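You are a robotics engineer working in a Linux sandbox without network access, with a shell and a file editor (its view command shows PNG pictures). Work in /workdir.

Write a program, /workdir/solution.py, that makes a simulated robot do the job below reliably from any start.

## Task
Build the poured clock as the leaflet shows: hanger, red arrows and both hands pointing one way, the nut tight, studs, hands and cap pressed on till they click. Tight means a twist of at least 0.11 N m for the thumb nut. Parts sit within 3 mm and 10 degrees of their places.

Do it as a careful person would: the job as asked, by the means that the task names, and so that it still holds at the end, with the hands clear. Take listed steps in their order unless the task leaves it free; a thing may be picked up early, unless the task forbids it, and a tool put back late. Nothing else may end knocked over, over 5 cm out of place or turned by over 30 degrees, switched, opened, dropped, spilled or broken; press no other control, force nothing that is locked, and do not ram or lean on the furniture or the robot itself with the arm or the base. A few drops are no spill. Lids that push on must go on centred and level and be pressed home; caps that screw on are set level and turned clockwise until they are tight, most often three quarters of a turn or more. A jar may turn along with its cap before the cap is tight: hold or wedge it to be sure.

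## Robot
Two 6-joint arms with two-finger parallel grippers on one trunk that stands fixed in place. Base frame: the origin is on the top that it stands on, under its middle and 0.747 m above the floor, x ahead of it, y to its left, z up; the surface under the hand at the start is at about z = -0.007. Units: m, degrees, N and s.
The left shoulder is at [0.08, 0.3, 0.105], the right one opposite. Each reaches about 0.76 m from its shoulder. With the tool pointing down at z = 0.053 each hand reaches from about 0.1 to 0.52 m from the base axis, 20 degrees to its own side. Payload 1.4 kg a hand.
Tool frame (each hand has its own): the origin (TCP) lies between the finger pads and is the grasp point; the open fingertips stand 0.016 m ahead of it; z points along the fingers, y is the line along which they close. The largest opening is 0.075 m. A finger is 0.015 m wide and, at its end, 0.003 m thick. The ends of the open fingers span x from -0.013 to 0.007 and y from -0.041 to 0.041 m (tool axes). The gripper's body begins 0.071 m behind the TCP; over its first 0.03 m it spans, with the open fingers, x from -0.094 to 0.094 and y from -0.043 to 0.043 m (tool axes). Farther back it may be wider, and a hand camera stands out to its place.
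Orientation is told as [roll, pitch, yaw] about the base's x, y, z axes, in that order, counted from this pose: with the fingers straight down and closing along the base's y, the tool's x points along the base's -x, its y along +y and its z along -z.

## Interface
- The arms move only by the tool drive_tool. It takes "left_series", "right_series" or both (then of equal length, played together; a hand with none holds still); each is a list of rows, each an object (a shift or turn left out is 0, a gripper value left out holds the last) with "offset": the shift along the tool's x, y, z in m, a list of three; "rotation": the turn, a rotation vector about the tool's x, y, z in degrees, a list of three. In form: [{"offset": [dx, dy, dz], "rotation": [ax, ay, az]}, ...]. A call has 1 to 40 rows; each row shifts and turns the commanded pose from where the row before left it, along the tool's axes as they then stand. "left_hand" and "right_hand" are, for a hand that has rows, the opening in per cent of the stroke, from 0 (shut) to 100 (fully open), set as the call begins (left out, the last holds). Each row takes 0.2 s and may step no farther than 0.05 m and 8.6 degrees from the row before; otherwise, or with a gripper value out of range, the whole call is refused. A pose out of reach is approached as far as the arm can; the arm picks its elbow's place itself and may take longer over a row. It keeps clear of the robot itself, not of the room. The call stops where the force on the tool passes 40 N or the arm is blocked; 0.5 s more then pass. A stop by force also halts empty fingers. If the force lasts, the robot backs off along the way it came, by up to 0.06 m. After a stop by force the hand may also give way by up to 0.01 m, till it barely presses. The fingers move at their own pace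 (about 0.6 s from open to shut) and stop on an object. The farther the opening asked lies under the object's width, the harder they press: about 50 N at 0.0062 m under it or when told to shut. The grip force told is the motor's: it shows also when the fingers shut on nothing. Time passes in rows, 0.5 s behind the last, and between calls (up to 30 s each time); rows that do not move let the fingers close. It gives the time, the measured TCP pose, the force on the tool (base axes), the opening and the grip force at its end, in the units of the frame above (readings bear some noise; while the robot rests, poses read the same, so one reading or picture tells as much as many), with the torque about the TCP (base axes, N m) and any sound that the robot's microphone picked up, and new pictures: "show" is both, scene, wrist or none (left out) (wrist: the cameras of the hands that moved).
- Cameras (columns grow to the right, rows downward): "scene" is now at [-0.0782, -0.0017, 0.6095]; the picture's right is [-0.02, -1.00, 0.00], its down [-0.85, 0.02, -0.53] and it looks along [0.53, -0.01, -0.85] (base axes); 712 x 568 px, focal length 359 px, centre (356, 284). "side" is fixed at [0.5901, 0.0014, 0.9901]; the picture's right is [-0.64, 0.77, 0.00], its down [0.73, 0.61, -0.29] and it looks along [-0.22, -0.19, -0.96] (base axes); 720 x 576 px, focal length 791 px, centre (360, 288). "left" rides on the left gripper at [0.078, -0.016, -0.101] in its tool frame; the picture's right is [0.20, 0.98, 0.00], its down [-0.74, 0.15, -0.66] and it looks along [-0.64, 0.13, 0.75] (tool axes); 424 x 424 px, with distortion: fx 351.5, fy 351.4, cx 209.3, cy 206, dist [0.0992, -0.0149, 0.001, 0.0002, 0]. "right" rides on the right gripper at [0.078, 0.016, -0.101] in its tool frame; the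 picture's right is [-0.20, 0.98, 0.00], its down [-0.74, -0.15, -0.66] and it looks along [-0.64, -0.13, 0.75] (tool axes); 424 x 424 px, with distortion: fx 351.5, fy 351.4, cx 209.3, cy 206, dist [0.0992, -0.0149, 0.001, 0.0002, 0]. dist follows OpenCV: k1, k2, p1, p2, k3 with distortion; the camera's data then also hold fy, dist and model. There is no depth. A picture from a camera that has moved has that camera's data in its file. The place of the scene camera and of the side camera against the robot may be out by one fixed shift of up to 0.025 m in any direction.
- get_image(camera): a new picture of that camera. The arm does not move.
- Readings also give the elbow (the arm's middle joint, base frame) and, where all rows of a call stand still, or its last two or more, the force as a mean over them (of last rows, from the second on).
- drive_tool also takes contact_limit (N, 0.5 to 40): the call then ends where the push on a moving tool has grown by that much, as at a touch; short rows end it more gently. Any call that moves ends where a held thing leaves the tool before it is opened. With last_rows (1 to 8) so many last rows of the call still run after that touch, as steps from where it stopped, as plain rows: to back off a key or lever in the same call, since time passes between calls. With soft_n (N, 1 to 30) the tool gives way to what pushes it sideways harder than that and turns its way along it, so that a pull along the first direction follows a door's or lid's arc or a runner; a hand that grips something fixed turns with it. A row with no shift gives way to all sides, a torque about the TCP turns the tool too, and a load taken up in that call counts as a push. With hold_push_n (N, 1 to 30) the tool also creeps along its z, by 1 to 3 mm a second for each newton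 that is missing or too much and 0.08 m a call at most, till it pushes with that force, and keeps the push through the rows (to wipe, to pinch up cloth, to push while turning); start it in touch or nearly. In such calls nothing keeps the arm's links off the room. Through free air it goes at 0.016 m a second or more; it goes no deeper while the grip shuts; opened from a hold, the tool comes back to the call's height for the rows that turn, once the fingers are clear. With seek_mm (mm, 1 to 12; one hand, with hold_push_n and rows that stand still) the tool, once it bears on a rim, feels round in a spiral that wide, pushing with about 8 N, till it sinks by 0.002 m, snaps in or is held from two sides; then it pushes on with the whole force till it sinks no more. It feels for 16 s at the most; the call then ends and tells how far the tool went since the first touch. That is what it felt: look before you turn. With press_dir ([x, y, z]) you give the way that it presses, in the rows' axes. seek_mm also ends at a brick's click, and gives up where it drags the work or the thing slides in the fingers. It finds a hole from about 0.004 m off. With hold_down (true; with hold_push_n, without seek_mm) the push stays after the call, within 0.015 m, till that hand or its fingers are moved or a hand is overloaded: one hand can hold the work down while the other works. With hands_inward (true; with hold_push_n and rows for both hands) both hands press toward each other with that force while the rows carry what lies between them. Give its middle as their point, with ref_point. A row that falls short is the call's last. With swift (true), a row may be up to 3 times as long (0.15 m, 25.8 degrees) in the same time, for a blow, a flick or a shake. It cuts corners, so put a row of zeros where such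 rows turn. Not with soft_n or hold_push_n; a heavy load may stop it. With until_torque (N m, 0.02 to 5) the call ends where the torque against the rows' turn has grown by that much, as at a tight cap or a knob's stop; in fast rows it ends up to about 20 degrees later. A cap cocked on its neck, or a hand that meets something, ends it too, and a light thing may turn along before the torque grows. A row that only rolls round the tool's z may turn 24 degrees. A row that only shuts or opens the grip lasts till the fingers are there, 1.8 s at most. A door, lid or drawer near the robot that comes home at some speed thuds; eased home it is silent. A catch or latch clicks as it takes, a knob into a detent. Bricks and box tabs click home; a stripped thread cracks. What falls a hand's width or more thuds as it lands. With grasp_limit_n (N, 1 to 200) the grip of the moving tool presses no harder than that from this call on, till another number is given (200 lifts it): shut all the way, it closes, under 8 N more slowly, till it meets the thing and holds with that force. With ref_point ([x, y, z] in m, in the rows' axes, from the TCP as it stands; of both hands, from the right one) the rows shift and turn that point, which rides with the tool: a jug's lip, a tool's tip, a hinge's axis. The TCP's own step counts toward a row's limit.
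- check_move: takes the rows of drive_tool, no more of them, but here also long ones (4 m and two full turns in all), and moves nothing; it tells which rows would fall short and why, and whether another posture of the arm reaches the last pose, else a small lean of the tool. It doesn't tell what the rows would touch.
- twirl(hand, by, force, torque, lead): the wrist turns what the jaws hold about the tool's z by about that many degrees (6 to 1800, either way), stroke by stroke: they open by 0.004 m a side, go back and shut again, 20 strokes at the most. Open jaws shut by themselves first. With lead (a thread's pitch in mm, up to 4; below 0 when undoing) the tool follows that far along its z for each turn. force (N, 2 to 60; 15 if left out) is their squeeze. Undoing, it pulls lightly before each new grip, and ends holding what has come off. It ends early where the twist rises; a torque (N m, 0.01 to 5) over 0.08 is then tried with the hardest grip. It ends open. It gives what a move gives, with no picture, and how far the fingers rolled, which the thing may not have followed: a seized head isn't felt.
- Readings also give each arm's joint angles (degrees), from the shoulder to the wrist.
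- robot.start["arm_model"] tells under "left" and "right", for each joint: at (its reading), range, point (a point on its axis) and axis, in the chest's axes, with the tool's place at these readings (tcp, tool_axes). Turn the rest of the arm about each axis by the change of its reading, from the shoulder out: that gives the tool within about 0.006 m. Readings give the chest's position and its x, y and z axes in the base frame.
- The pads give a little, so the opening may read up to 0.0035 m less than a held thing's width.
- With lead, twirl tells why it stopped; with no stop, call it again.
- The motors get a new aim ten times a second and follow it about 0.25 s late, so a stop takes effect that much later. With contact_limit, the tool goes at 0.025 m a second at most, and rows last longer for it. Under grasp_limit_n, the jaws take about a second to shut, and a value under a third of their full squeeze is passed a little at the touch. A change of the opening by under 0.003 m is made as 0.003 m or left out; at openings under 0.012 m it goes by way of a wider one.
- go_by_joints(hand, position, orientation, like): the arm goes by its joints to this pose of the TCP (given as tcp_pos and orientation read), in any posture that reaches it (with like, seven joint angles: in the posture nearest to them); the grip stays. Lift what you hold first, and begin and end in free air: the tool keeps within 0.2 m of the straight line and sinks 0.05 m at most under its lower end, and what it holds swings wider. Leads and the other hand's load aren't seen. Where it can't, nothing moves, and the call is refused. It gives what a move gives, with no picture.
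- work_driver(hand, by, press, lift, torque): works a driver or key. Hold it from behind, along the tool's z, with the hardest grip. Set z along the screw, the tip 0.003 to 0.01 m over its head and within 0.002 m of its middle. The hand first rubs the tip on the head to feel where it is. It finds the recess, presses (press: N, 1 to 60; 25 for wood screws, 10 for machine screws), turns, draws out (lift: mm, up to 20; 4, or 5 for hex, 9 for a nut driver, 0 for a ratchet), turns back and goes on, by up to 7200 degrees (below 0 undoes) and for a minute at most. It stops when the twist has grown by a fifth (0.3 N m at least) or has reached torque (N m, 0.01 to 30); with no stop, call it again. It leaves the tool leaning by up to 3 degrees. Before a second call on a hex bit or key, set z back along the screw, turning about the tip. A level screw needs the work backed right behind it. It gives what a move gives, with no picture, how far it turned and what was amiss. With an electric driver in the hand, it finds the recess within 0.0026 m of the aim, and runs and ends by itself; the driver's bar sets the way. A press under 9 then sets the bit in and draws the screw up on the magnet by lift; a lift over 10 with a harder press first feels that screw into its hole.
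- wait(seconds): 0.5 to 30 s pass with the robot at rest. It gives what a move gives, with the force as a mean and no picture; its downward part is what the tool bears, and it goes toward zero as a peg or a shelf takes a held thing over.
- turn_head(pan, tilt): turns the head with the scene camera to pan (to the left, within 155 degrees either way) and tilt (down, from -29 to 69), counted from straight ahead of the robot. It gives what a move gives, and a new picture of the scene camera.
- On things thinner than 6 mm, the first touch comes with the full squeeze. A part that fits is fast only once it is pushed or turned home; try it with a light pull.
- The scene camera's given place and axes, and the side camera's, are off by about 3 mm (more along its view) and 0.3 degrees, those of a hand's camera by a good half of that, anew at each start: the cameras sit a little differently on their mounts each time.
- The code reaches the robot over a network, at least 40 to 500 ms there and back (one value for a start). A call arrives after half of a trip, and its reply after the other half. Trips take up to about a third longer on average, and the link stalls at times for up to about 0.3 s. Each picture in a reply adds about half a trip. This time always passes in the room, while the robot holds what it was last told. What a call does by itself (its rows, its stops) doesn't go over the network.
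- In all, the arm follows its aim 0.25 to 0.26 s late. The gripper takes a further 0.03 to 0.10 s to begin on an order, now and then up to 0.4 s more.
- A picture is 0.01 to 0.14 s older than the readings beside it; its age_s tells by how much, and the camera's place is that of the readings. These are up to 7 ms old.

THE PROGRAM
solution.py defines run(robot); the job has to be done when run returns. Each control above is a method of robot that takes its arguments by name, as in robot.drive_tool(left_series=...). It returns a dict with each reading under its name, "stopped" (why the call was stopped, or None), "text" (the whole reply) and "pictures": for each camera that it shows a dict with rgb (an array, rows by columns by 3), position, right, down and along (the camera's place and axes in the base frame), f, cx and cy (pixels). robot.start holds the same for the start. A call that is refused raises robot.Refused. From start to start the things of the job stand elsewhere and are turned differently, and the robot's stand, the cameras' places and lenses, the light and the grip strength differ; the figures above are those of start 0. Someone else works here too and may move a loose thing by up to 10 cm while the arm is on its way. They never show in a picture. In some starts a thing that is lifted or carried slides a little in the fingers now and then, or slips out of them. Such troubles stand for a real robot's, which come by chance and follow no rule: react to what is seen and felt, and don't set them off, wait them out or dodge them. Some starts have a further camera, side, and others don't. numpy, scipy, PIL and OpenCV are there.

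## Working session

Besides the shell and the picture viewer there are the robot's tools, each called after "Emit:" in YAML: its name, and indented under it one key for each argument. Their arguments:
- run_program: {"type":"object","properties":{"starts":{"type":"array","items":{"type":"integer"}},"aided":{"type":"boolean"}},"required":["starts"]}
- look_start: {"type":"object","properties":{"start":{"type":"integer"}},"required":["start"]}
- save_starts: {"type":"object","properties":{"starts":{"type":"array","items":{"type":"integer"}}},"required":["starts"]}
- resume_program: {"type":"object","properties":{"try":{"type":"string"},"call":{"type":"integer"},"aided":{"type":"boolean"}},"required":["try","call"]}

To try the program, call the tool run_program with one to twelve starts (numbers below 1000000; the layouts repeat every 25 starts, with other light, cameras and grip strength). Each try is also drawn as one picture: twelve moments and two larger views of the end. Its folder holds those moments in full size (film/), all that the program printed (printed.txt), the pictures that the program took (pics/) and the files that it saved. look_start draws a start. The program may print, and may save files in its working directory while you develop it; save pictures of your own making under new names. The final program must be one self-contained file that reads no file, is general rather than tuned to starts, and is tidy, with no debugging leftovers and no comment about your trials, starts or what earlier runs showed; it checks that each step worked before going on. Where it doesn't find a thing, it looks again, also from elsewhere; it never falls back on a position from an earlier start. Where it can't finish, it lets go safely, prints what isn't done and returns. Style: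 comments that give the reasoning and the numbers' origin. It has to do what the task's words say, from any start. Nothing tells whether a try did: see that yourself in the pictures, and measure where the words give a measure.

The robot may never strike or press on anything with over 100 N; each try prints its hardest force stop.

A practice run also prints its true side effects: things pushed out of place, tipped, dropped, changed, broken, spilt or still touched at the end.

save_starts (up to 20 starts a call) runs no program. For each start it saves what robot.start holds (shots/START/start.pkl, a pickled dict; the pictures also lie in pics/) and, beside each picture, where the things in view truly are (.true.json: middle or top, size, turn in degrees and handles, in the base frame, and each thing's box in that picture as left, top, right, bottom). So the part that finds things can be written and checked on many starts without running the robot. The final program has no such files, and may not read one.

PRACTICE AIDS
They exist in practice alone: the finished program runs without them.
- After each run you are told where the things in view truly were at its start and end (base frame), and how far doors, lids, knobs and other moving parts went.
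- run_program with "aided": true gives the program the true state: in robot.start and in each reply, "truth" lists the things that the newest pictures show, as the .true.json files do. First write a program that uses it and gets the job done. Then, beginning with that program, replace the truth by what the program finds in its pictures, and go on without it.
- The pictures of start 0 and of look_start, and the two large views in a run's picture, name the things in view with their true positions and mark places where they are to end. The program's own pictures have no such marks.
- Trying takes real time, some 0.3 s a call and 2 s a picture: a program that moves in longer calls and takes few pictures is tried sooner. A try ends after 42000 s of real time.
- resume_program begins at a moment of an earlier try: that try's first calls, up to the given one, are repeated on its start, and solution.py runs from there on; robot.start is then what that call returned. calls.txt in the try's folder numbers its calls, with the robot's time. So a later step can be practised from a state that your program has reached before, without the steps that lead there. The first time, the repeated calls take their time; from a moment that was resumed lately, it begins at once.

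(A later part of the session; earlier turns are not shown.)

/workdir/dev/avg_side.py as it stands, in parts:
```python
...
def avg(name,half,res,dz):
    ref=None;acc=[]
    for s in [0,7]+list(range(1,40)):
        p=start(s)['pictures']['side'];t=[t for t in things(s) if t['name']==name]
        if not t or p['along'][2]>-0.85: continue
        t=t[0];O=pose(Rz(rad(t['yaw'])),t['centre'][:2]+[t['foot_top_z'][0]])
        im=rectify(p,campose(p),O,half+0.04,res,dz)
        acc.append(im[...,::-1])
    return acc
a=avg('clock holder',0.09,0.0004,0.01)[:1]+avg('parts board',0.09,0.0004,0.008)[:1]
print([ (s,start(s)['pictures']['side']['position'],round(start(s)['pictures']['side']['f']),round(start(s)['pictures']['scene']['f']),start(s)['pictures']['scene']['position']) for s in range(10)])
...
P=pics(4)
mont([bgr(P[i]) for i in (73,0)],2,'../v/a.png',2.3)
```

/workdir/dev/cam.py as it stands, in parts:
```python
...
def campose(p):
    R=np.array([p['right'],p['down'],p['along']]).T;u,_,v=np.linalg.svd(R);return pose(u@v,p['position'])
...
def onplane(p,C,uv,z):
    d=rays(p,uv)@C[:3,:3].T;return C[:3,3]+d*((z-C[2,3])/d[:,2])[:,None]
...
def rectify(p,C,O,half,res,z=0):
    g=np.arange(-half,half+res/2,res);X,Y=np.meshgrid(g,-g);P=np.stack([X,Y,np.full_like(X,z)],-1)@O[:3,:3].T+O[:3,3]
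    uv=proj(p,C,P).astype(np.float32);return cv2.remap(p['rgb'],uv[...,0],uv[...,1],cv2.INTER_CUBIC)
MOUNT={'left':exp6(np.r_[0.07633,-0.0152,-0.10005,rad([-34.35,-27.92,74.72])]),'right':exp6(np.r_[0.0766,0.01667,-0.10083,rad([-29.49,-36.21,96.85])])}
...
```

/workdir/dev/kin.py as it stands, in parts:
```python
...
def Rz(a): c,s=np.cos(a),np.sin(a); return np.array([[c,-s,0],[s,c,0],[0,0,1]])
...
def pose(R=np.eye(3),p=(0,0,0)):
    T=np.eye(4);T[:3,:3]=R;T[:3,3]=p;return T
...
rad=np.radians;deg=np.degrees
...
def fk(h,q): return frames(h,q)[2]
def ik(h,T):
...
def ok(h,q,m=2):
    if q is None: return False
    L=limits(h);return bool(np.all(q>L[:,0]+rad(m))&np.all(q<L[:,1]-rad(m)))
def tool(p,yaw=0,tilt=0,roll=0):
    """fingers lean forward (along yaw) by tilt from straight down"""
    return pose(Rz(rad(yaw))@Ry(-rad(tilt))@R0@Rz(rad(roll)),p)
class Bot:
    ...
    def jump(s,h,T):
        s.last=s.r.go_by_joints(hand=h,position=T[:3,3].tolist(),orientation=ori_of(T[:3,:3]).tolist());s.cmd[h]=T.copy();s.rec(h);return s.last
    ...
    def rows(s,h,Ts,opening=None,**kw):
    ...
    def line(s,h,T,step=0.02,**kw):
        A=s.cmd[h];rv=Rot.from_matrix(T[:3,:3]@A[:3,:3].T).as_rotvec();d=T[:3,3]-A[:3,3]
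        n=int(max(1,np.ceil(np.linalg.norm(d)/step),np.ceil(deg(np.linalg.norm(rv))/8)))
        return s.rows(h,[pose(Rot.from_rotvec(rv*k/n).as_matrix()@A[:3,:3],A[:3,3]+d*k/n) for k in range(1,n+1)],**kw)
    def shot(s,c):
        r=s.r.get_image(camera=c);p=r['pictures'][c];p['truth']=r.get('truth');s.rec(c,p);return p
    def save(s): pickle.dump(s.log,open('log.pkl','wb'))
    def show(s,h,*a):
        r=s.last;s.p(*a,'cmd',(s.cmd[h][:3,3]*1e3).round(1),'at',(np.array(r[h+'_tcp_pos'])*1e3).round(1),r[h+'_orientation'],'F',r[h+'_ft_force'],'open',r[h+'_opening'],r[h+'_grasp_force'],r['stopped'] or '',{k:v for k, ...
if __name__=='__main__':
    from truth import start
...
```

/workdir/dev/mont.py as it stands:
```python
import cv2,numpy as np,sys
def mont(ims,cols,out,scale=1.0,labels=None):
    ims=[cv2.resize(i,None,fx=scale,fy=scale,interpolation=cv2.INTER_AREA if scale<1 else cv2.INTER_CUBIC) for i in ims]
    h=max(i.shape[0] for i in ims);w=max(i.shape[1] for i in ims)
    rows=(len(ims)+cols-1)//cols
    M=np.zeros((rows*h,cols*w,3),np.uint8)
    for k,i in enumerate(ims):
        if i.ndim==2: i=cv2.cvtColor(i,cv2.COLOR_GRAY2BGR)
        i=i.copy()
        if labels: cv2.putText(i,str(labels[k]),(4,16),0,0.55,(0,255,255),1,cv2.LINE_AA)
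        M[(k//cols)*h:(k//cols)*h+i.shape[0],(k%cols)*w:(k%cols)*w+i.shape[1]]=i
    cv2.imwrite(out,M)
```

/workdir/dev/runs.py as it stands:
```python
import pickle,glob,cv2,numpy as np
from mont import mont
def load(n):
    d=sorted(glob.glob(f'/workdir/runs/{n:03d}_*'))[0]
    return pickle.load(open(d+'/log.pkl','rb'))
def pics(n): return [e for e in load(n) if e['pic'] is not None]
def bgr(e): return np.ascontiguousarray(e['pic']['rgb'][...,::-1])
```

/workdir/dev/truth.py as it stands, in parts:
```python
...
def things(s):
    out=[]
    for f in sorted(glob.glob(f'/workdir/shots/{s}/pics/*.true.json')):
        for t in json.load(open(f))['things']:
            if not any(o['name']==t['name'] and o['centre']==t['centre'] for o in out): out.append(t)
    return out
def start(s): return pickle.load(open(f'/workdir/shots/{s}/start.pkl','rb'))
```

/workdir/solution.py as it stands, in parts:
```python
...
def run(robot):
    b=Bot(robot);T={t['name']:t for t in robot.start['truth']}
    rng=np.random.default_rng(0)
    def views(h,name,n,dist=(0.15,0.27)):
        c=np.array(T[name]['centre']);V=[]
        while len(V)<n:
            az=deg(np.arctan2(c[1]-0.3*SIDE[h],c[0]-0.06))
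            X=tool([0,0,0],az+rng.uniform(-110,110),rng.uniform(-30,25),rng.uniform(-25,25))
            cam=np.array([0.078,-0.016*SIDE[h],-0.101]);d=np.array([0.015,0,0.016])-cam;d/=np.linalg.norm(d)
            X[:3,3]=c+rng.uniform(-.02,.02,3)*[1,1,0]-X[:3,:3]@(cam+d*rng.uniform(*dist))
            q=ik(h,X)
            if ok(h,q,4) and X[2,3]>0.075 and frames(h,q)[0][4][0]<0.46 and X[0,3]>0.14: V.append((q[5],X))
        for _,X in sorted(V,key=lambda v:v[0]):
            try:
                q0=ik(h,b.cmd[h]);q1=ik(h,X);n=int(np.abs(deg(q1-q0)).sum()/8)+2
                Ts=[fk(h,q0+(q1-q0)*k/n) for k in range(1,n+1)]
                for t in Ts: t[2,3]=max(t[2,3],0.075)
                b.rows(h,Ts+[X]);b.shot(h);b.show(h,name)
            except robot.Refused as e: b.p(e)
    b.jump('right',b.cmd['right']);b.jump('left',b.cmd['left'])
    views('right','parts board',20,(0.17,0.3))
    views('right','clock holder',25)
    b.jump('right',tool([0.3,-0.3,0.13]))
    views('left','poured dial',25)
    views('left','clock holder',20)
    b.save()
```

View /workdir/v/a.png

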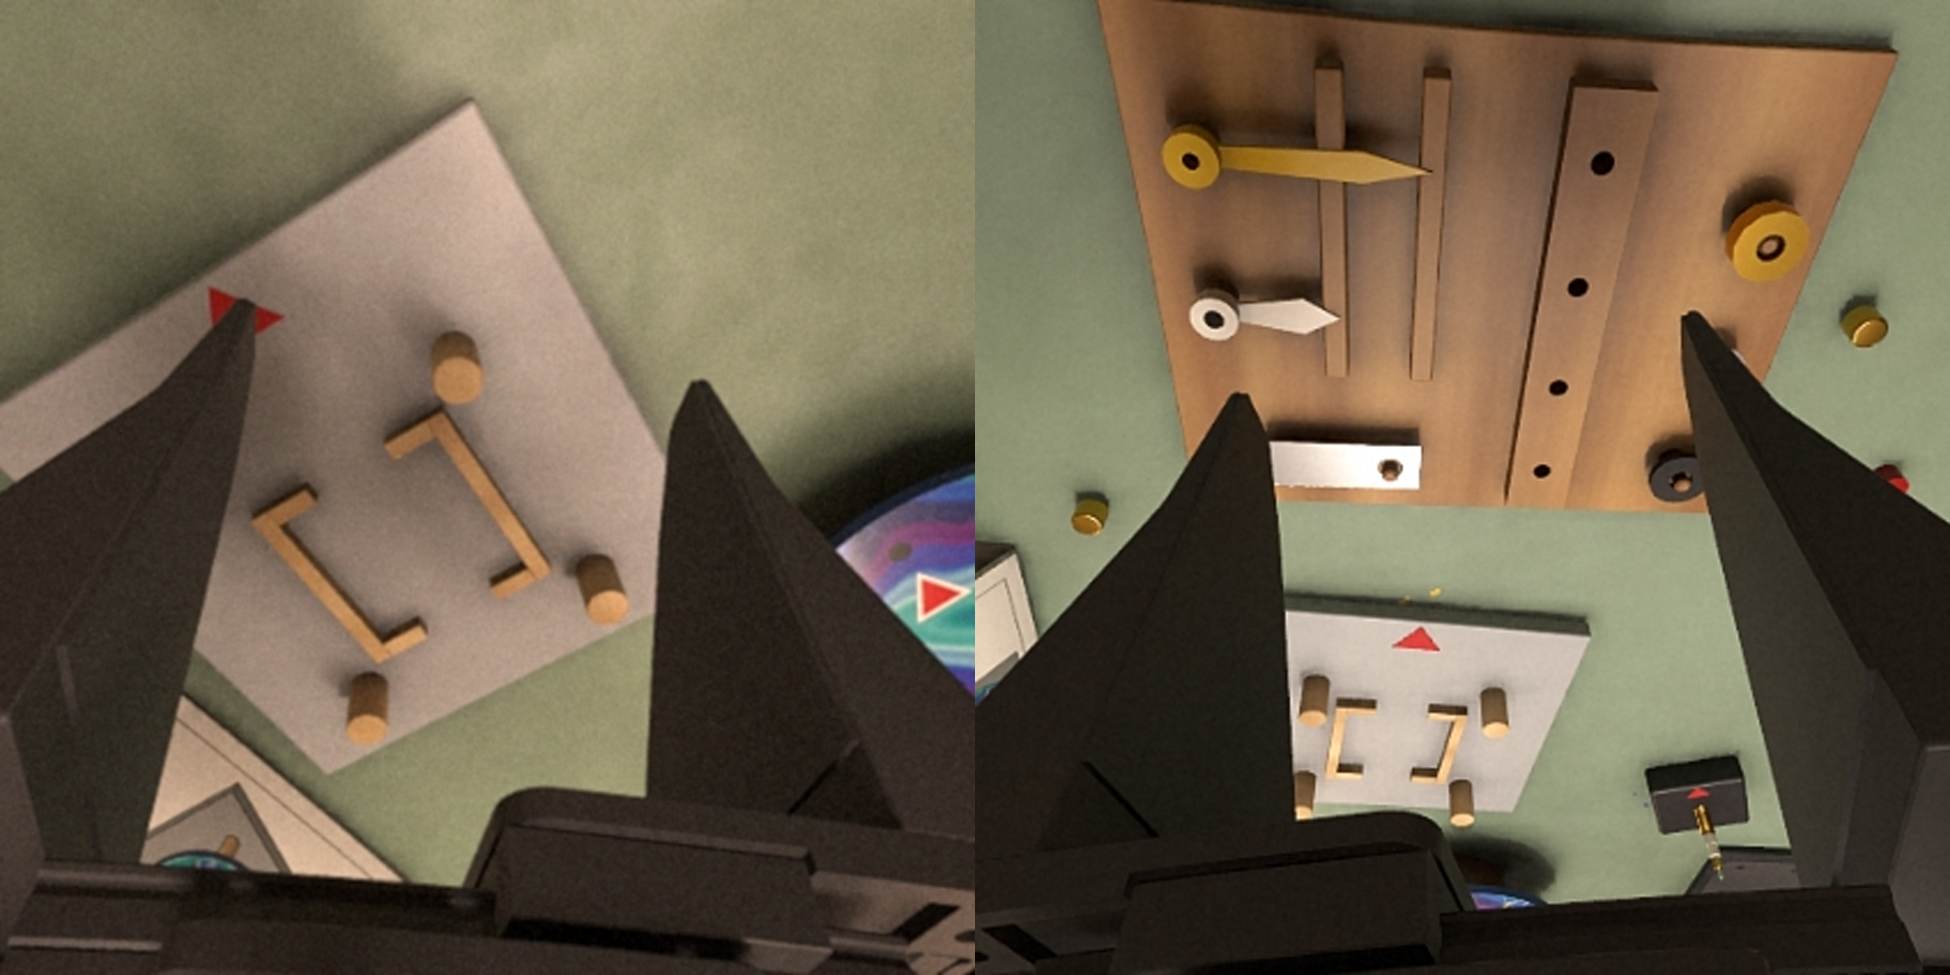

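```bash
cd /workdir/dev; cat > r1.py <<'EOF'
from cam import *;from truth import *;from mont import mont
def grid(im,half,res,step=0.01):
    im=np.ascontiguousarray(im[...,::-1]);o=im.copy()
    for g in np.arange(-int(half/step),int(half/step)+1)*step:
        u=int(round((g+half)/res));cv2.line(o,(u,0),(u,9999),(255,255,255),1);cv2.line(o,(0,u),(9999,u),(255,255,255),1)
        if round(g/step)%2==0:
            for k in(im,o): cv2.putText(k,'%d'%round(g*1e3),(u-8,12),0,0.4,(0,255,255));cv2.putText(k,'%d'%round(-g*1e3),(0,u+4),0,0.4,(0,255,255))
    return cv2.addWeighted(im,0.8,o,0.2,0)
if __name__=='__main__':
    out=[]
    for name,dz,sh in (('clock holder',0.01,0),('parts board',0.012,0)):
        p=start(0)['pictures']['side'];t=[t for t in things(0) if t['name']==name][0]
        O=pose(Rz(rad(t['yaw'])),t['centre'][:2]+[t['foot_top_z'][0]])
        C=campose(p);C[:3,3]+=np.array([0.5,-0.254,0.013])-onplane(p,C,[[248.5,341.5]],0.013)[0]
        out.append(grid(rectify(p,C,O,0.12,0.0003,dz),0.12,0.0003))
    mont(out,2,'../v/a.png')
    for n in ('rubber washer','steel washer','thumb nut','steel hanger','hour hand','minute hand'):
        L=[]
        for s in range(40):
            T={t['name']:t for t in things(s)}
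            if n in T and 'parts board' in T:
                b=T['parts board'];d=Rz(-rad(b['yaw']))@(np.array(T[n]['centre'])-b['centre']);L.append(np.r_[d[:2]*1e3,(np.array(T[n]['foot_top_z'])-b['foot_top_z'][0])*1e3,(T[n]['yaw']-b['yaw']+45)%360-45])
        print(n,np.mean(L,0),np.std(L,0))
    for n in ('clock holder','clock movement','parts board','poured dial','hour stud','red cap'):
        print(n,np.mean([np.diff(t['foot_top_z']) for s in range(40) for t in things(s) if t['name']==n and not t['tilt']])*1e3)
    for s in range(40):
        T=things(s);b=[t for t in T if t['name']=='parts board'];z=T[0]
        for t in T:
            if b and t['name'] in('hour stud','red cap') and (t['tilt'] or t['foot_top_z'][0]>b[0]['foot_top_z'][0]+0.002): print(s,t['name'],t['tilt'],Rz(-rad(b[0]['yaw']))@(np.array(t['centre'])-b[0]['centre'])*1e3,(np.array(t['foot_top_z'])-b[0]['foot_top_z'][0])*1e3)
EOF
python3 r1.py
```

```text
rubber washer [-60.16 -85.01  18.    21.   270.  ] [0.56 0.34 0.   0.   0.  ]
steel washer [-10.1  -85.    18.    19.71 270.  ] [0.54 0.4  0.   0.46 0.  ]
thumb nut [ 40.01 -85.02  18.    26.   270.  ] [0.58 0.36 0.   0.   0.  ]
steel hanger [-59.93  54.02  18.    19.29   0.  ] [0.57 0.42 0.   0.46 0.  ]
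hour hand [  5.16  71.69  18.    24.5  180.  ] [0.52 0.45 0.   0.5  0.  ]
minute hand [ 54.97  57.68  18.    24.5  180.  ] [0.48 0.39 0.   0.5  0.  ]
clock holder 32.925000000000004
clock movement 57.00000000000001
parts board 25.0
poured dial 5.0
hour stud 13.732876712328768
red cap 12.000000000000002
0 hour stud 0 [ 79.14 -91.44   2.  ] [ 8. 22.]
1 hour stud 92 [-24.81 124.2   -6.  ] [-1. 13.]
5 hour stud 92 [13.67  2.67  2.  ] [ 5. 22.]
6 hour stud 0 [ -4.42 -48.81   2.  ] [ 8. 21.]
12 hour stud 92 [-31.8  23.7   2. ] [ 5. 23.]
12 hour stud 0 [ 83.38 -90.49   3.  ] [ 8. 21.]
13 hour stud 0 [ 74.25 -60.2    2.  ] [ 8. 22.]
15 hour stud 0 [  87.94 -107.69    2.  ] [ 8. 21.]
19 hour stud 0 [-22.36  -0.12   2.  ] [ 8. 22.]
22 hour stud 180 [-114.76  -44.03   -5.  ] [ 0. 14.]
25 hour stud 0 [ 79.92 -91.94   2.  ] [ 8. 21.]
26 hour stud 92 [-24.81 124.2   -7.  ] [-1. 14.]
30 hour stud 92 [13.67  2.67  2.  ] [ 5. 22.]
31 hour stud 0 [ -4.42 -48.81   2.  ] [ 8. 22.]
37 hour stud 92 [-31.8  23.7   2. ] [ 5. 23.]
37 hour stud 0 [ 83.38 -90.49   3.  ] [ 8. 21.]
```

View /workdir/v/a.png

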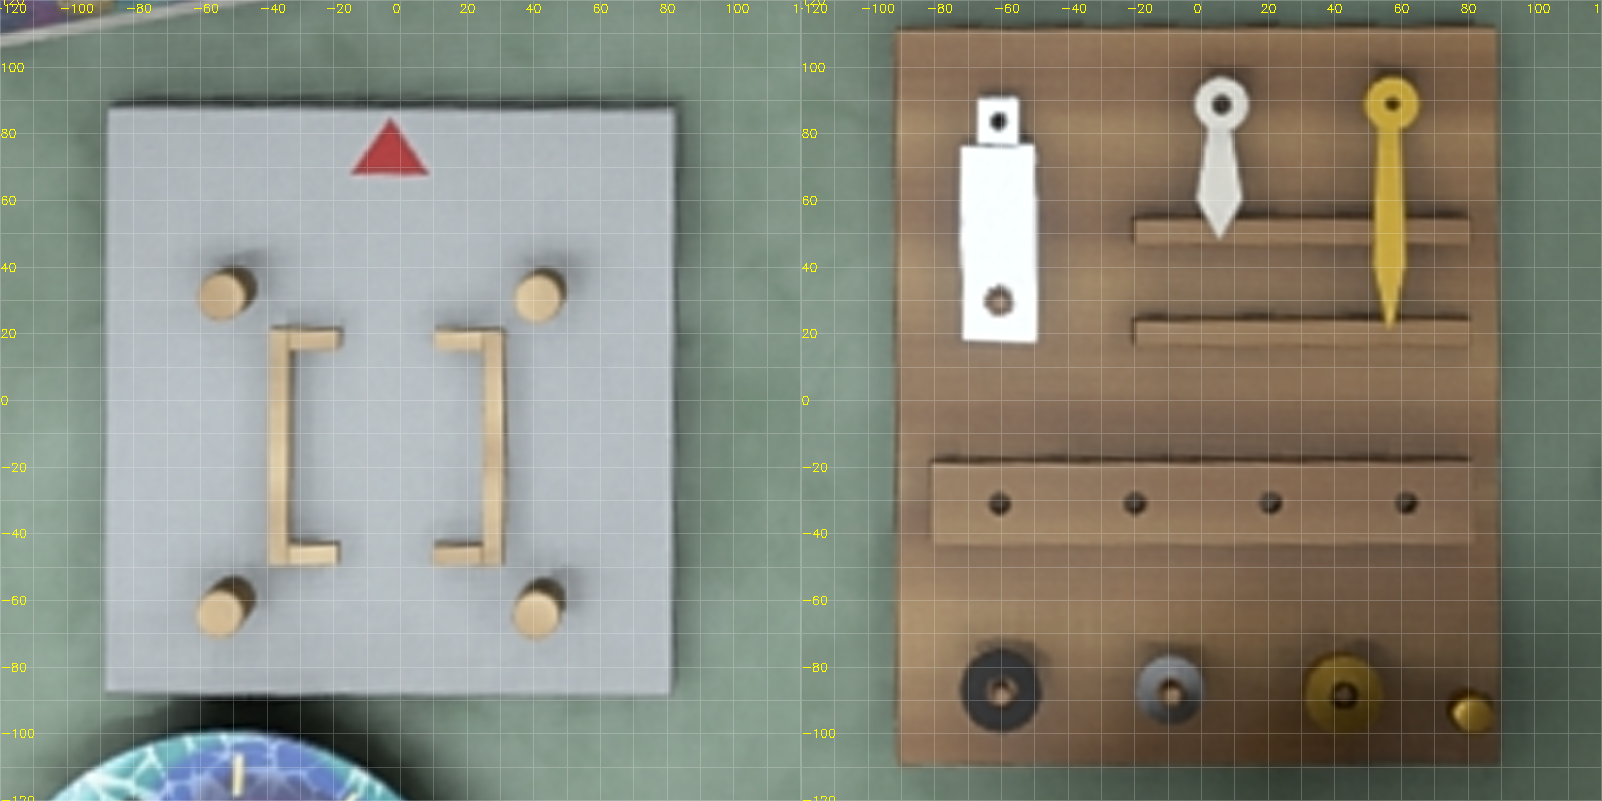

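```bash
cd /workdir; cat >> dev/cam.py <<'EOF'
def jmove(b,h,X,zmin=0.07,**kw):
    q0=ik(h,b.cmd[h]);q1=ik(h,X);n=int(np.abs(deg(q1-q0)).sum()/7)+2
    while True:
        Ts=[fk(h,q0+(q1-q0)*k/n) for k in range(0,n+1)]
        for k,t in enumerate(Ts): t[2,3]=max(t[2,3],min(zmin,Ts[0][2,3]+0.03*k,X[2,3]+0.03*(n-k)))
        if max(np.linalg.norm(a[:3,3]-c[:3,3]) for a,c in zip(Ts,Ts[1:]))<0.045: break
        n+=2
    return b.rows(h,Ts[1:]+[X],**kw)
def aim(h,c,yaw,tilt,dist,roll=0,px=(209,100)):
    X=tool([0,0,0],yaw,tilt,roll);d=np.array([(px[0]-209)/351,(px[1]-206)/351,1]);d*=dist/np.linalg.norm(d)
    X[:3,3]=np.array(c)-X[:3,:3]@(MOUNT[h]@np.r_[d,1])[:3];return X
EOF
cat > solution.py <<'EOF'
import sys;sys.path.insert(0,'/workdir/dev')
from cam import *
def run(robot):
    b=Bot(robot);T={t['name']:t for t in robot.start['truth']}
    b.jump('right',b.cmd['right']);b.jump('left',b.cmd['left'])
    def v(h,X,**k):
        if not ok(h,ik(h,X)): b.p('no',X[:3,3],ik(h,X) is not None and deg(ik(h,X)));return
        jmove(b,h,X,**k);b.shot(h);b.show(h,sum(e['pic'] is not None for e in b.log)-1)
    c=lambda n,dz:np.array(T[n]['centre'])+[0,0,dz]
    for h,p in (('right',[0.22,-0.43,0.05]),('left',[0.25,0.47,0.05])):
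        jmove(b,h,tool(p,0,-25))
        for o in (0.075,0.05,0.03,0.02,0.012,0.0):
            b.rows(h,[b.cmd[h]]*3,opening=o);b.shot(h);b.show(h,'open',o)
    h='left'
    for tilt,roll in ((0,0),(20,0),(40,0),(50,0),(58,0),(40,90),(60,90),(75,90),(82,90),(75,-90),(82,-90)):
        p=np.array([0.06,0.3,0.04])+Rz(rad(50))@[0.3+tilt*0.003,0,0]
        jmove(b,h,tool(p+[0,0,0.03],50,tilt,roll));jmove(b,h,tool(p,50,tilt,roll));b.p('tilt',tilt,roll)
        for k in range(14):
            X=b.cmd[h].copy();X[2,3]-=0.005;r=b.line(h,X)
            lag=r['left_tcp_pos'][2]-X[2,3]
            if lag>0.003: b.show(h)
            if lag>0.009 or r['stopped']: break
        b.jump(h,tool(p+[0,0,0.03],50,tilt,roll))
    jmove(b,h,tool([0.3,0.4,0.12]),opening=0.075)
    h='right';b.rows(h,[b.cmd[h]]*3,opening=0.075)
    v(h,aim(h,c('red cap',0),70,35,0.075,px=(209,10)))
    v(h,aim(h,[0.248,-0.332,0.003],-10,35,0.1,px=(209,40)))
    v(h,aim(h,[0.474,-0.099,0.003],25,42,0.12,px=(209,70)))
    v(h,aim(h,c('hour hand',0),10,30,0.09,px=(209,40)))
    v(h,aim(h,c('hour hand',0)+[0.015,0,0],50,30,0.09,px=(209,40)))
    v(h,aim(h,c('minute hand',0)+[0.03,0,0],-25,30,0.09,px=(209,40)))
    v(h,aim(h,c('thumb nut',0),0,25,0.09,px=(209,40)))
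    v(h,aim(h,c('steel washer',0),30,25,0.09,px=(209,40)))
    v(h,aim(h,c('steel hanger',0),70,30,0.11,px=(209,60)))
    v(h,aim(h,c('clock movement',0.01),80,0,0.18),zmin=0.1)
    v(h,aim(h,c('clock movement',0.01),80,20,0.16),zmin=0.1)
    v(h,aim(h,c('clock movement',0.01),80,42,0.14,px=(209,110)),zmin=0.0)
    v(h,aim(h,c('clock movement',0.01),80,42,0.075,px=(209,110)),zmin=0.0)
    v(h,aim(h,c('clock movement',0.01),80,42,0.18,px=(209,110)),zmin=0.0)
    jmove(b,h,tool([0.25,-0.1,0.15],40,30),zmin=0.12)
    for y,z in ((0.03,0.06),(0.03,0.15),(0.17,0.15),(0.2,0.06)):
        v(h,aim(h,[0.515+0.72*z,y,z],30,30,0.26,px=(209,110)),zmin=0.1)
    jmove(b,'right',tool([0.3,-0.2,0.15],40,30))
    jmove(b,'left',tool([0.3,0.1,0.13],-20,0))
    v('right',aim('right',[0.32,0.1,0.19],70,53,0.3,px=(209,160)))
    jmove(b,'left',tool([0.3,0.1,0.13],70,0));b.shot('right')
    b.save()
EOF
```

```text
(no output)
```

Emit:
run_program:
  starts: [7]
  aided: true

```text
start 7: the program ran to its end; ended at 265 s after 166 calls; force stops 0; side effects: none; picture: runs/005_start7/film.png
truly, at the start (base frame, m): clock holder middle [0.336, 0.043, 0.012], turned 177.0 degrees; clock movement middle [0.144, 0.11, 0.024], turned -157.0 degrees; steel hanger middle [0.378, -0.145, 0.014], turned -87.0 degrees; rubber washer middle [0.24, -0.152, 0.015], turned -177.0 degrees; poured dial middle [0.278, 0.254, 0.033], turned -174.0 degrees; steel washer middle [0.242, -0.202, 0.015], turned -177.0 degrees; thumb nut middle [0.245, -0.252, 0.018], turned -177.0 degrees; hour stud middle [0.177, -0.104, 0.003], turned -33.0 degrees; hour stud middle [0.191, -0.219, 0.003], turned 3.0 degrees; hour stud middle [0.474, -0.099, 0.003], turned -26.0 degrees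; hour stud middle [0.248, -0.332, 0.003], turned -30.0 degrees; hour hand middle [0.399, -0.209, 0.017], turned 93.0 degrees; minute hand middle [0.388, -0.259, 0.017], turned 93.0 degrees; red cap middle [0.144, -0.146, 0.002], turned -157.0 degrees; parts board middle [0.328, -0.208, 0.008], turned -87.0 degrees; leaflet middle [0.612, 0.135, 0.128], turned -92.0 degrees
truly, at the end (base frame, m): clock holder middle [0.336, 0.043, 0.012], turned 177.0 degrees; clock movement middle [0.144, 0.11, 0.024], turned -157.0 degrees; steel hanger middle [0.378, -0.145, 0.014], turned -87.0 degrees; rubber washer middle [0.24, -0.152, 0.015], turned -177.0 degrees; poured dial middle [0.278, 0.254, 0.033], turned -174.0 degrees; steel washer middle [0.242, -0.202, 0.015], turned -177.0 degrees; thumb nut middle [0.245, -0.252, 0.018], turned -177.0 degrees; hour stud middle [0.177, -0.104, 0.003], turned -33.0 degrees; hour stud middle [0.191, -0.219, 0.003], turned 3.0 degrees; hour stud middle [0.474, -0.099, 0.003], turned -26.0 degrees; hour stud middle [0.248, -0.332, 0.003], turned -30.0 degrees; hour hand middle [0.399, -0.209, 0.017], turned 93.0 degrees; minute hand middle [0.388, -0.259, 0.017], turned 93.0 degrees; red cap middle [0.144, -0.146, 0.002], turned -157.0 degrees; wooden puck middle [0.278, 0.254, 0.013], turned 146.0 degrees; parts board middle [0.328, -0.208, 0.008], turned -87.0 degrees
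```

```bash
cd /workdir/dev; cut -c1-130 ../runs/005*/log.txt | sed -n '1,6p;13,200p' | grep -v '^[0-9]* cmd'; python3 -c "
from runs import *
P=pics(5);print(len(P))
mont([bgr(e) for e in P[:6]],6,'../v/a.png',0.75,range(6))
mont([bgr(e)[:250,60:360] for e in P[12:]],5,'../v/b.png',1.3,range(12,90))
"
```

```text
open 0.075 cmd [ 220. -430.   50.] at [ 230.3 -423.2   53.1] [-0.6, 23.1, 1.9] F [3.5, 5.0, 2.3] open 0.0748 0.1  {'the right fore
open 0.05 cmd [ 220. -430.   50.] at [ 230.3 -423.1   53.1] [-0.6, 23.2, 1.9] F [1.7, 4.1, 2.4] open 0.0498 0.2  {'the right forea
open 0.03 cmd [ 220. -430.   50.] at [ 230.2 -423.3   53.1] [-0.7, 23.2, 1.9] F [2.5, 4.6, 1.2] open 0.0298 0.1  {'the right forea
open 0.02 cmd [ 220. -430.   50.] at [ 230.2 -423.3   53.1] [-0.7, 23.2, 1.9] F [1.9, 3.8, 1.4] open 0.0198 0.0  {'the right forea
open 0.012 cmd [ 220. -430.   50.] at [ 230.1 -423.8   53.3] [-0.7, 23.3, 2.3] F [0.5, 3.4, 2.4] open 0.0118 0.0  {'the right fore
open 0.0 cmd [ 220. -430.   50.] at [ 230.6 -424.3   52.6] [-0.7, 23.0, 2.4] F [1.3, 4.3, 1.8] open 0.0 41.2  {'the right forearm 
tilt 0 0
cmd [252.8 529.8  15. ] at [252.8 531.1  18.1] [0.4, -0.1, 49.8] F [-0.2, 0.2, 0.0] open 0.0 40.9  {'the right forearm leant on so
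cmd [252.8 529.8  10. ] at [254.  531.2  13.3] [0.4, -0.2, 49.8] F [-0.8, 1.4, 1.9] open 0.0 41.8  {'the right forearm leant on so
cmd [252.8 529.8   5. ] at [253.7 531.5  13. ] [0.4, -0.2, 49.8] F [1.9, 1.4, 5.9] open 0.0 41.2  {'the right forearm leant on som
cmd [252.8 529.8  -0. ] at [253.6 531.5  12.9] [0.4, -0.2, 49.8] F [0.8, 1.5, 10.0] open 0.0 41.8  {'the right forearm leant on so
tilt 20 0
cmd [291.4 575.8  10. ] at [291.2 576.   15.8] [0.0, -20.2, 49.8] F [0.3, -0.4, 4.3] open 0.0 41.8  {'the right forearm leant on s
cmd [291.4 575.8   5. ] at [291.1 576.1  15.6] [0.0, -20.2, 49.8] F [-0.9, -1.0, 9.1] open 0.0 41.3  {'the right forearm leant on 
tilt 40 0
cmd [330.  621.7  15. ] at [329.3 622.5  18.1] [0.1, -40.1, 49.8] F [-0.2, 0.1, 0.7] open 0.0 41.7  {'the right forearm leant on s
cmd [330.  621.7  10. ] at [330.  622.9  16.9] [0.1, -40.2, 49.8] F [-2.6, -1.9, 5.7] open 0.0 41.7  {'the right forearm leant on 
cmd [330.  621.7   5. ] at [329.9 622.9  16.7] [0.1, -40.2, 49.8] F [-2.3, -3.2, 9.5] open 0.0 41.8  {'the right forearm leant on 
tilt 50 0
cmd [349.3 644.7  35. ] at [349.4 645.2  38.2] [0.1, -50.2, 49.7] F [1.2, 1.2, 2.0] open 0.0 42.3  {'the right forearm leant on so
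cmd [349.3 644.7  20. ] at [349.6 645.7  23.1] [0.0, -50.0, 49.8] F [0.4, -0.4, 1.1] open 0.0 41.5  {'the right forearm leant on s
cmd [349.3 644.7  10. ] at [350.1 646.3  16.8] [0.1, -50.5, 49.8] F [-0.9, 0.3, 1.6] open 0.0 41.4  {'the right forearm leant on s
cmd [349.3 644.7   5. ] at [351.  647.4  16.2] [0.1, -50.9, 49.7] F [-1.6, -0.7, 3.3] open 0.0 41.3  {'the right forearm leant on 
tilt 58 0
cmd [364.7 663.1  30. ] at [364.4 663.1  33.2] [0.0, -58.1, 49.8] F [-0.1, 0.2, 1.6] open 0.0 41.4  {'the right forearm leant on s
cmd [364.7 663.1  20. ] at [364.3 663.4  27.4] [0.0, -58.0, 49.8] F [-2.0, -0.5, 4.6] open 0.0 41.5  {'the right forearm leant on 
cmd [364.7 663.1  15. ] at [364.2 663.4  27.1] [0.0, -58.0, 49.8] F [-3.2, -2.1, 9.7] open 0.0 40.9  {'the right forearm leant on 
tilt 40 90
cmd [330.  621.7  10. ] at [331.3 623.   13.6] [40.3, -0.2, -39.8] F [-1.7, 0.8, 0.1] open 0.0 41.7  {'the right forearm leant on 
cmd [330.  621.7   5. ] at [331.5 623.2  13.1] [40.7, 0.1, -39.7] F [-1.7, -0.9, 2.4] open 0.0 41.8  {'the right forearm leant on 
cmd [330.  621.7  -0. ] at [331.1 624.4  12.7] [41.2, 0.1, -39.5] F [-3.7, -3.8, 6.6] open 0.0 41.4  {'the right forearm leant on 
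tilt 60 90
cmd [368.5 667.7  20. ] at [369.8 667.4  23.1] [60.0, -0.2, -40.1] F [0.6, 0.5, 1.5] open 0.0 41.9  {'the right forearm leant on s
cmd [368.5 667.7  10. ] at [369.8 668.1  13. ] [60.0, -0.2, -40.1] F [1.0, 0.1, 1.3] open 0.0 41.3  {'the right forearm leant on s
cmd [368.5 667.7   5. ] at [370.7 669.   11.3] [60.6, -0.2, -40.1] F [-0.6, -0.8, 2.6] open 0.0 41.2  {'the right forearm leant on
cmd [368.5 667.7  -0. ] at [371.9 669.4  10.9] [61.5, -0.3, -40.0] F [-1.2, -0.6, 2.2] open 0.0 41.4  {'the right forearm leant on
tilt 75 90
cmd [397.5 702.2  20. ] at [398.  701.8  23.2] [75.2, 0.0, -40.0] F [0.2, 0.1, 0.8] open 0.0 41.7  {'the right forearm leant on so
cmd [397.5 702.2  15. ] at [398.8 702.8  24.2] [76.3, -0.3, -39.9] F [-1.0, -1.3, 3.6] open 0.0 41.0  {'the right forearm leant on
tilt 82 90
cmd [411.  718.3  25. ] at [411.7 718.7  33.6] [83.3, -0.5, -40.0] F [0.7, -0.2, 2.8] open 0.0 41.2  {'the right forearm leant on 
cmd [411.  718.3  20. ] at [412.7 718.9  34.6] [84.4, -0.8, -40.0] F [0.0, -0.1, 3.0] open 0.0 41.4  {'the right forearm leant on 
tilt 75 -90
cmd [397.5 702.2  20. ] at [398.2 701.2  25. ] [-75.3, -0.2, 139.9] F [-1.6, -1.8, 3.0] open 0.0 41.8  {'the right forearm leant o
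cmd [397.5 702.2  15. ] at [398.5 703.   26.1] [-76.4, -0.1, 139.9] F [-1.8, -1.5, 2.5] open 0.0 41.2  {'the right forearm leant o
tilt 82 -90
cmd [411.  718.3  30. ] at [410.4 718.7  34.6] [-82.3, 0.0, 139.9] F [-1.0, -0.9, 1.2] open 0.0 41.4  {'the right forearm leant on
cmd [411.  718.3  25. ] at [411.2 719.8  36. ] [-83.7, 0.0, 139.8] F [-1.7, -1.4, 2.8] open 0.0 41.7  {'the right forearm leant on
no [0.15 0.11 0.1 ] [78.37 50.17 39.03 90.81 -0.   -1.63]
no [ 0.54 -0.01  0.25] False
no [0.54 0.13 0.25] False
no [0.47 0.16 0.16] False
28
```

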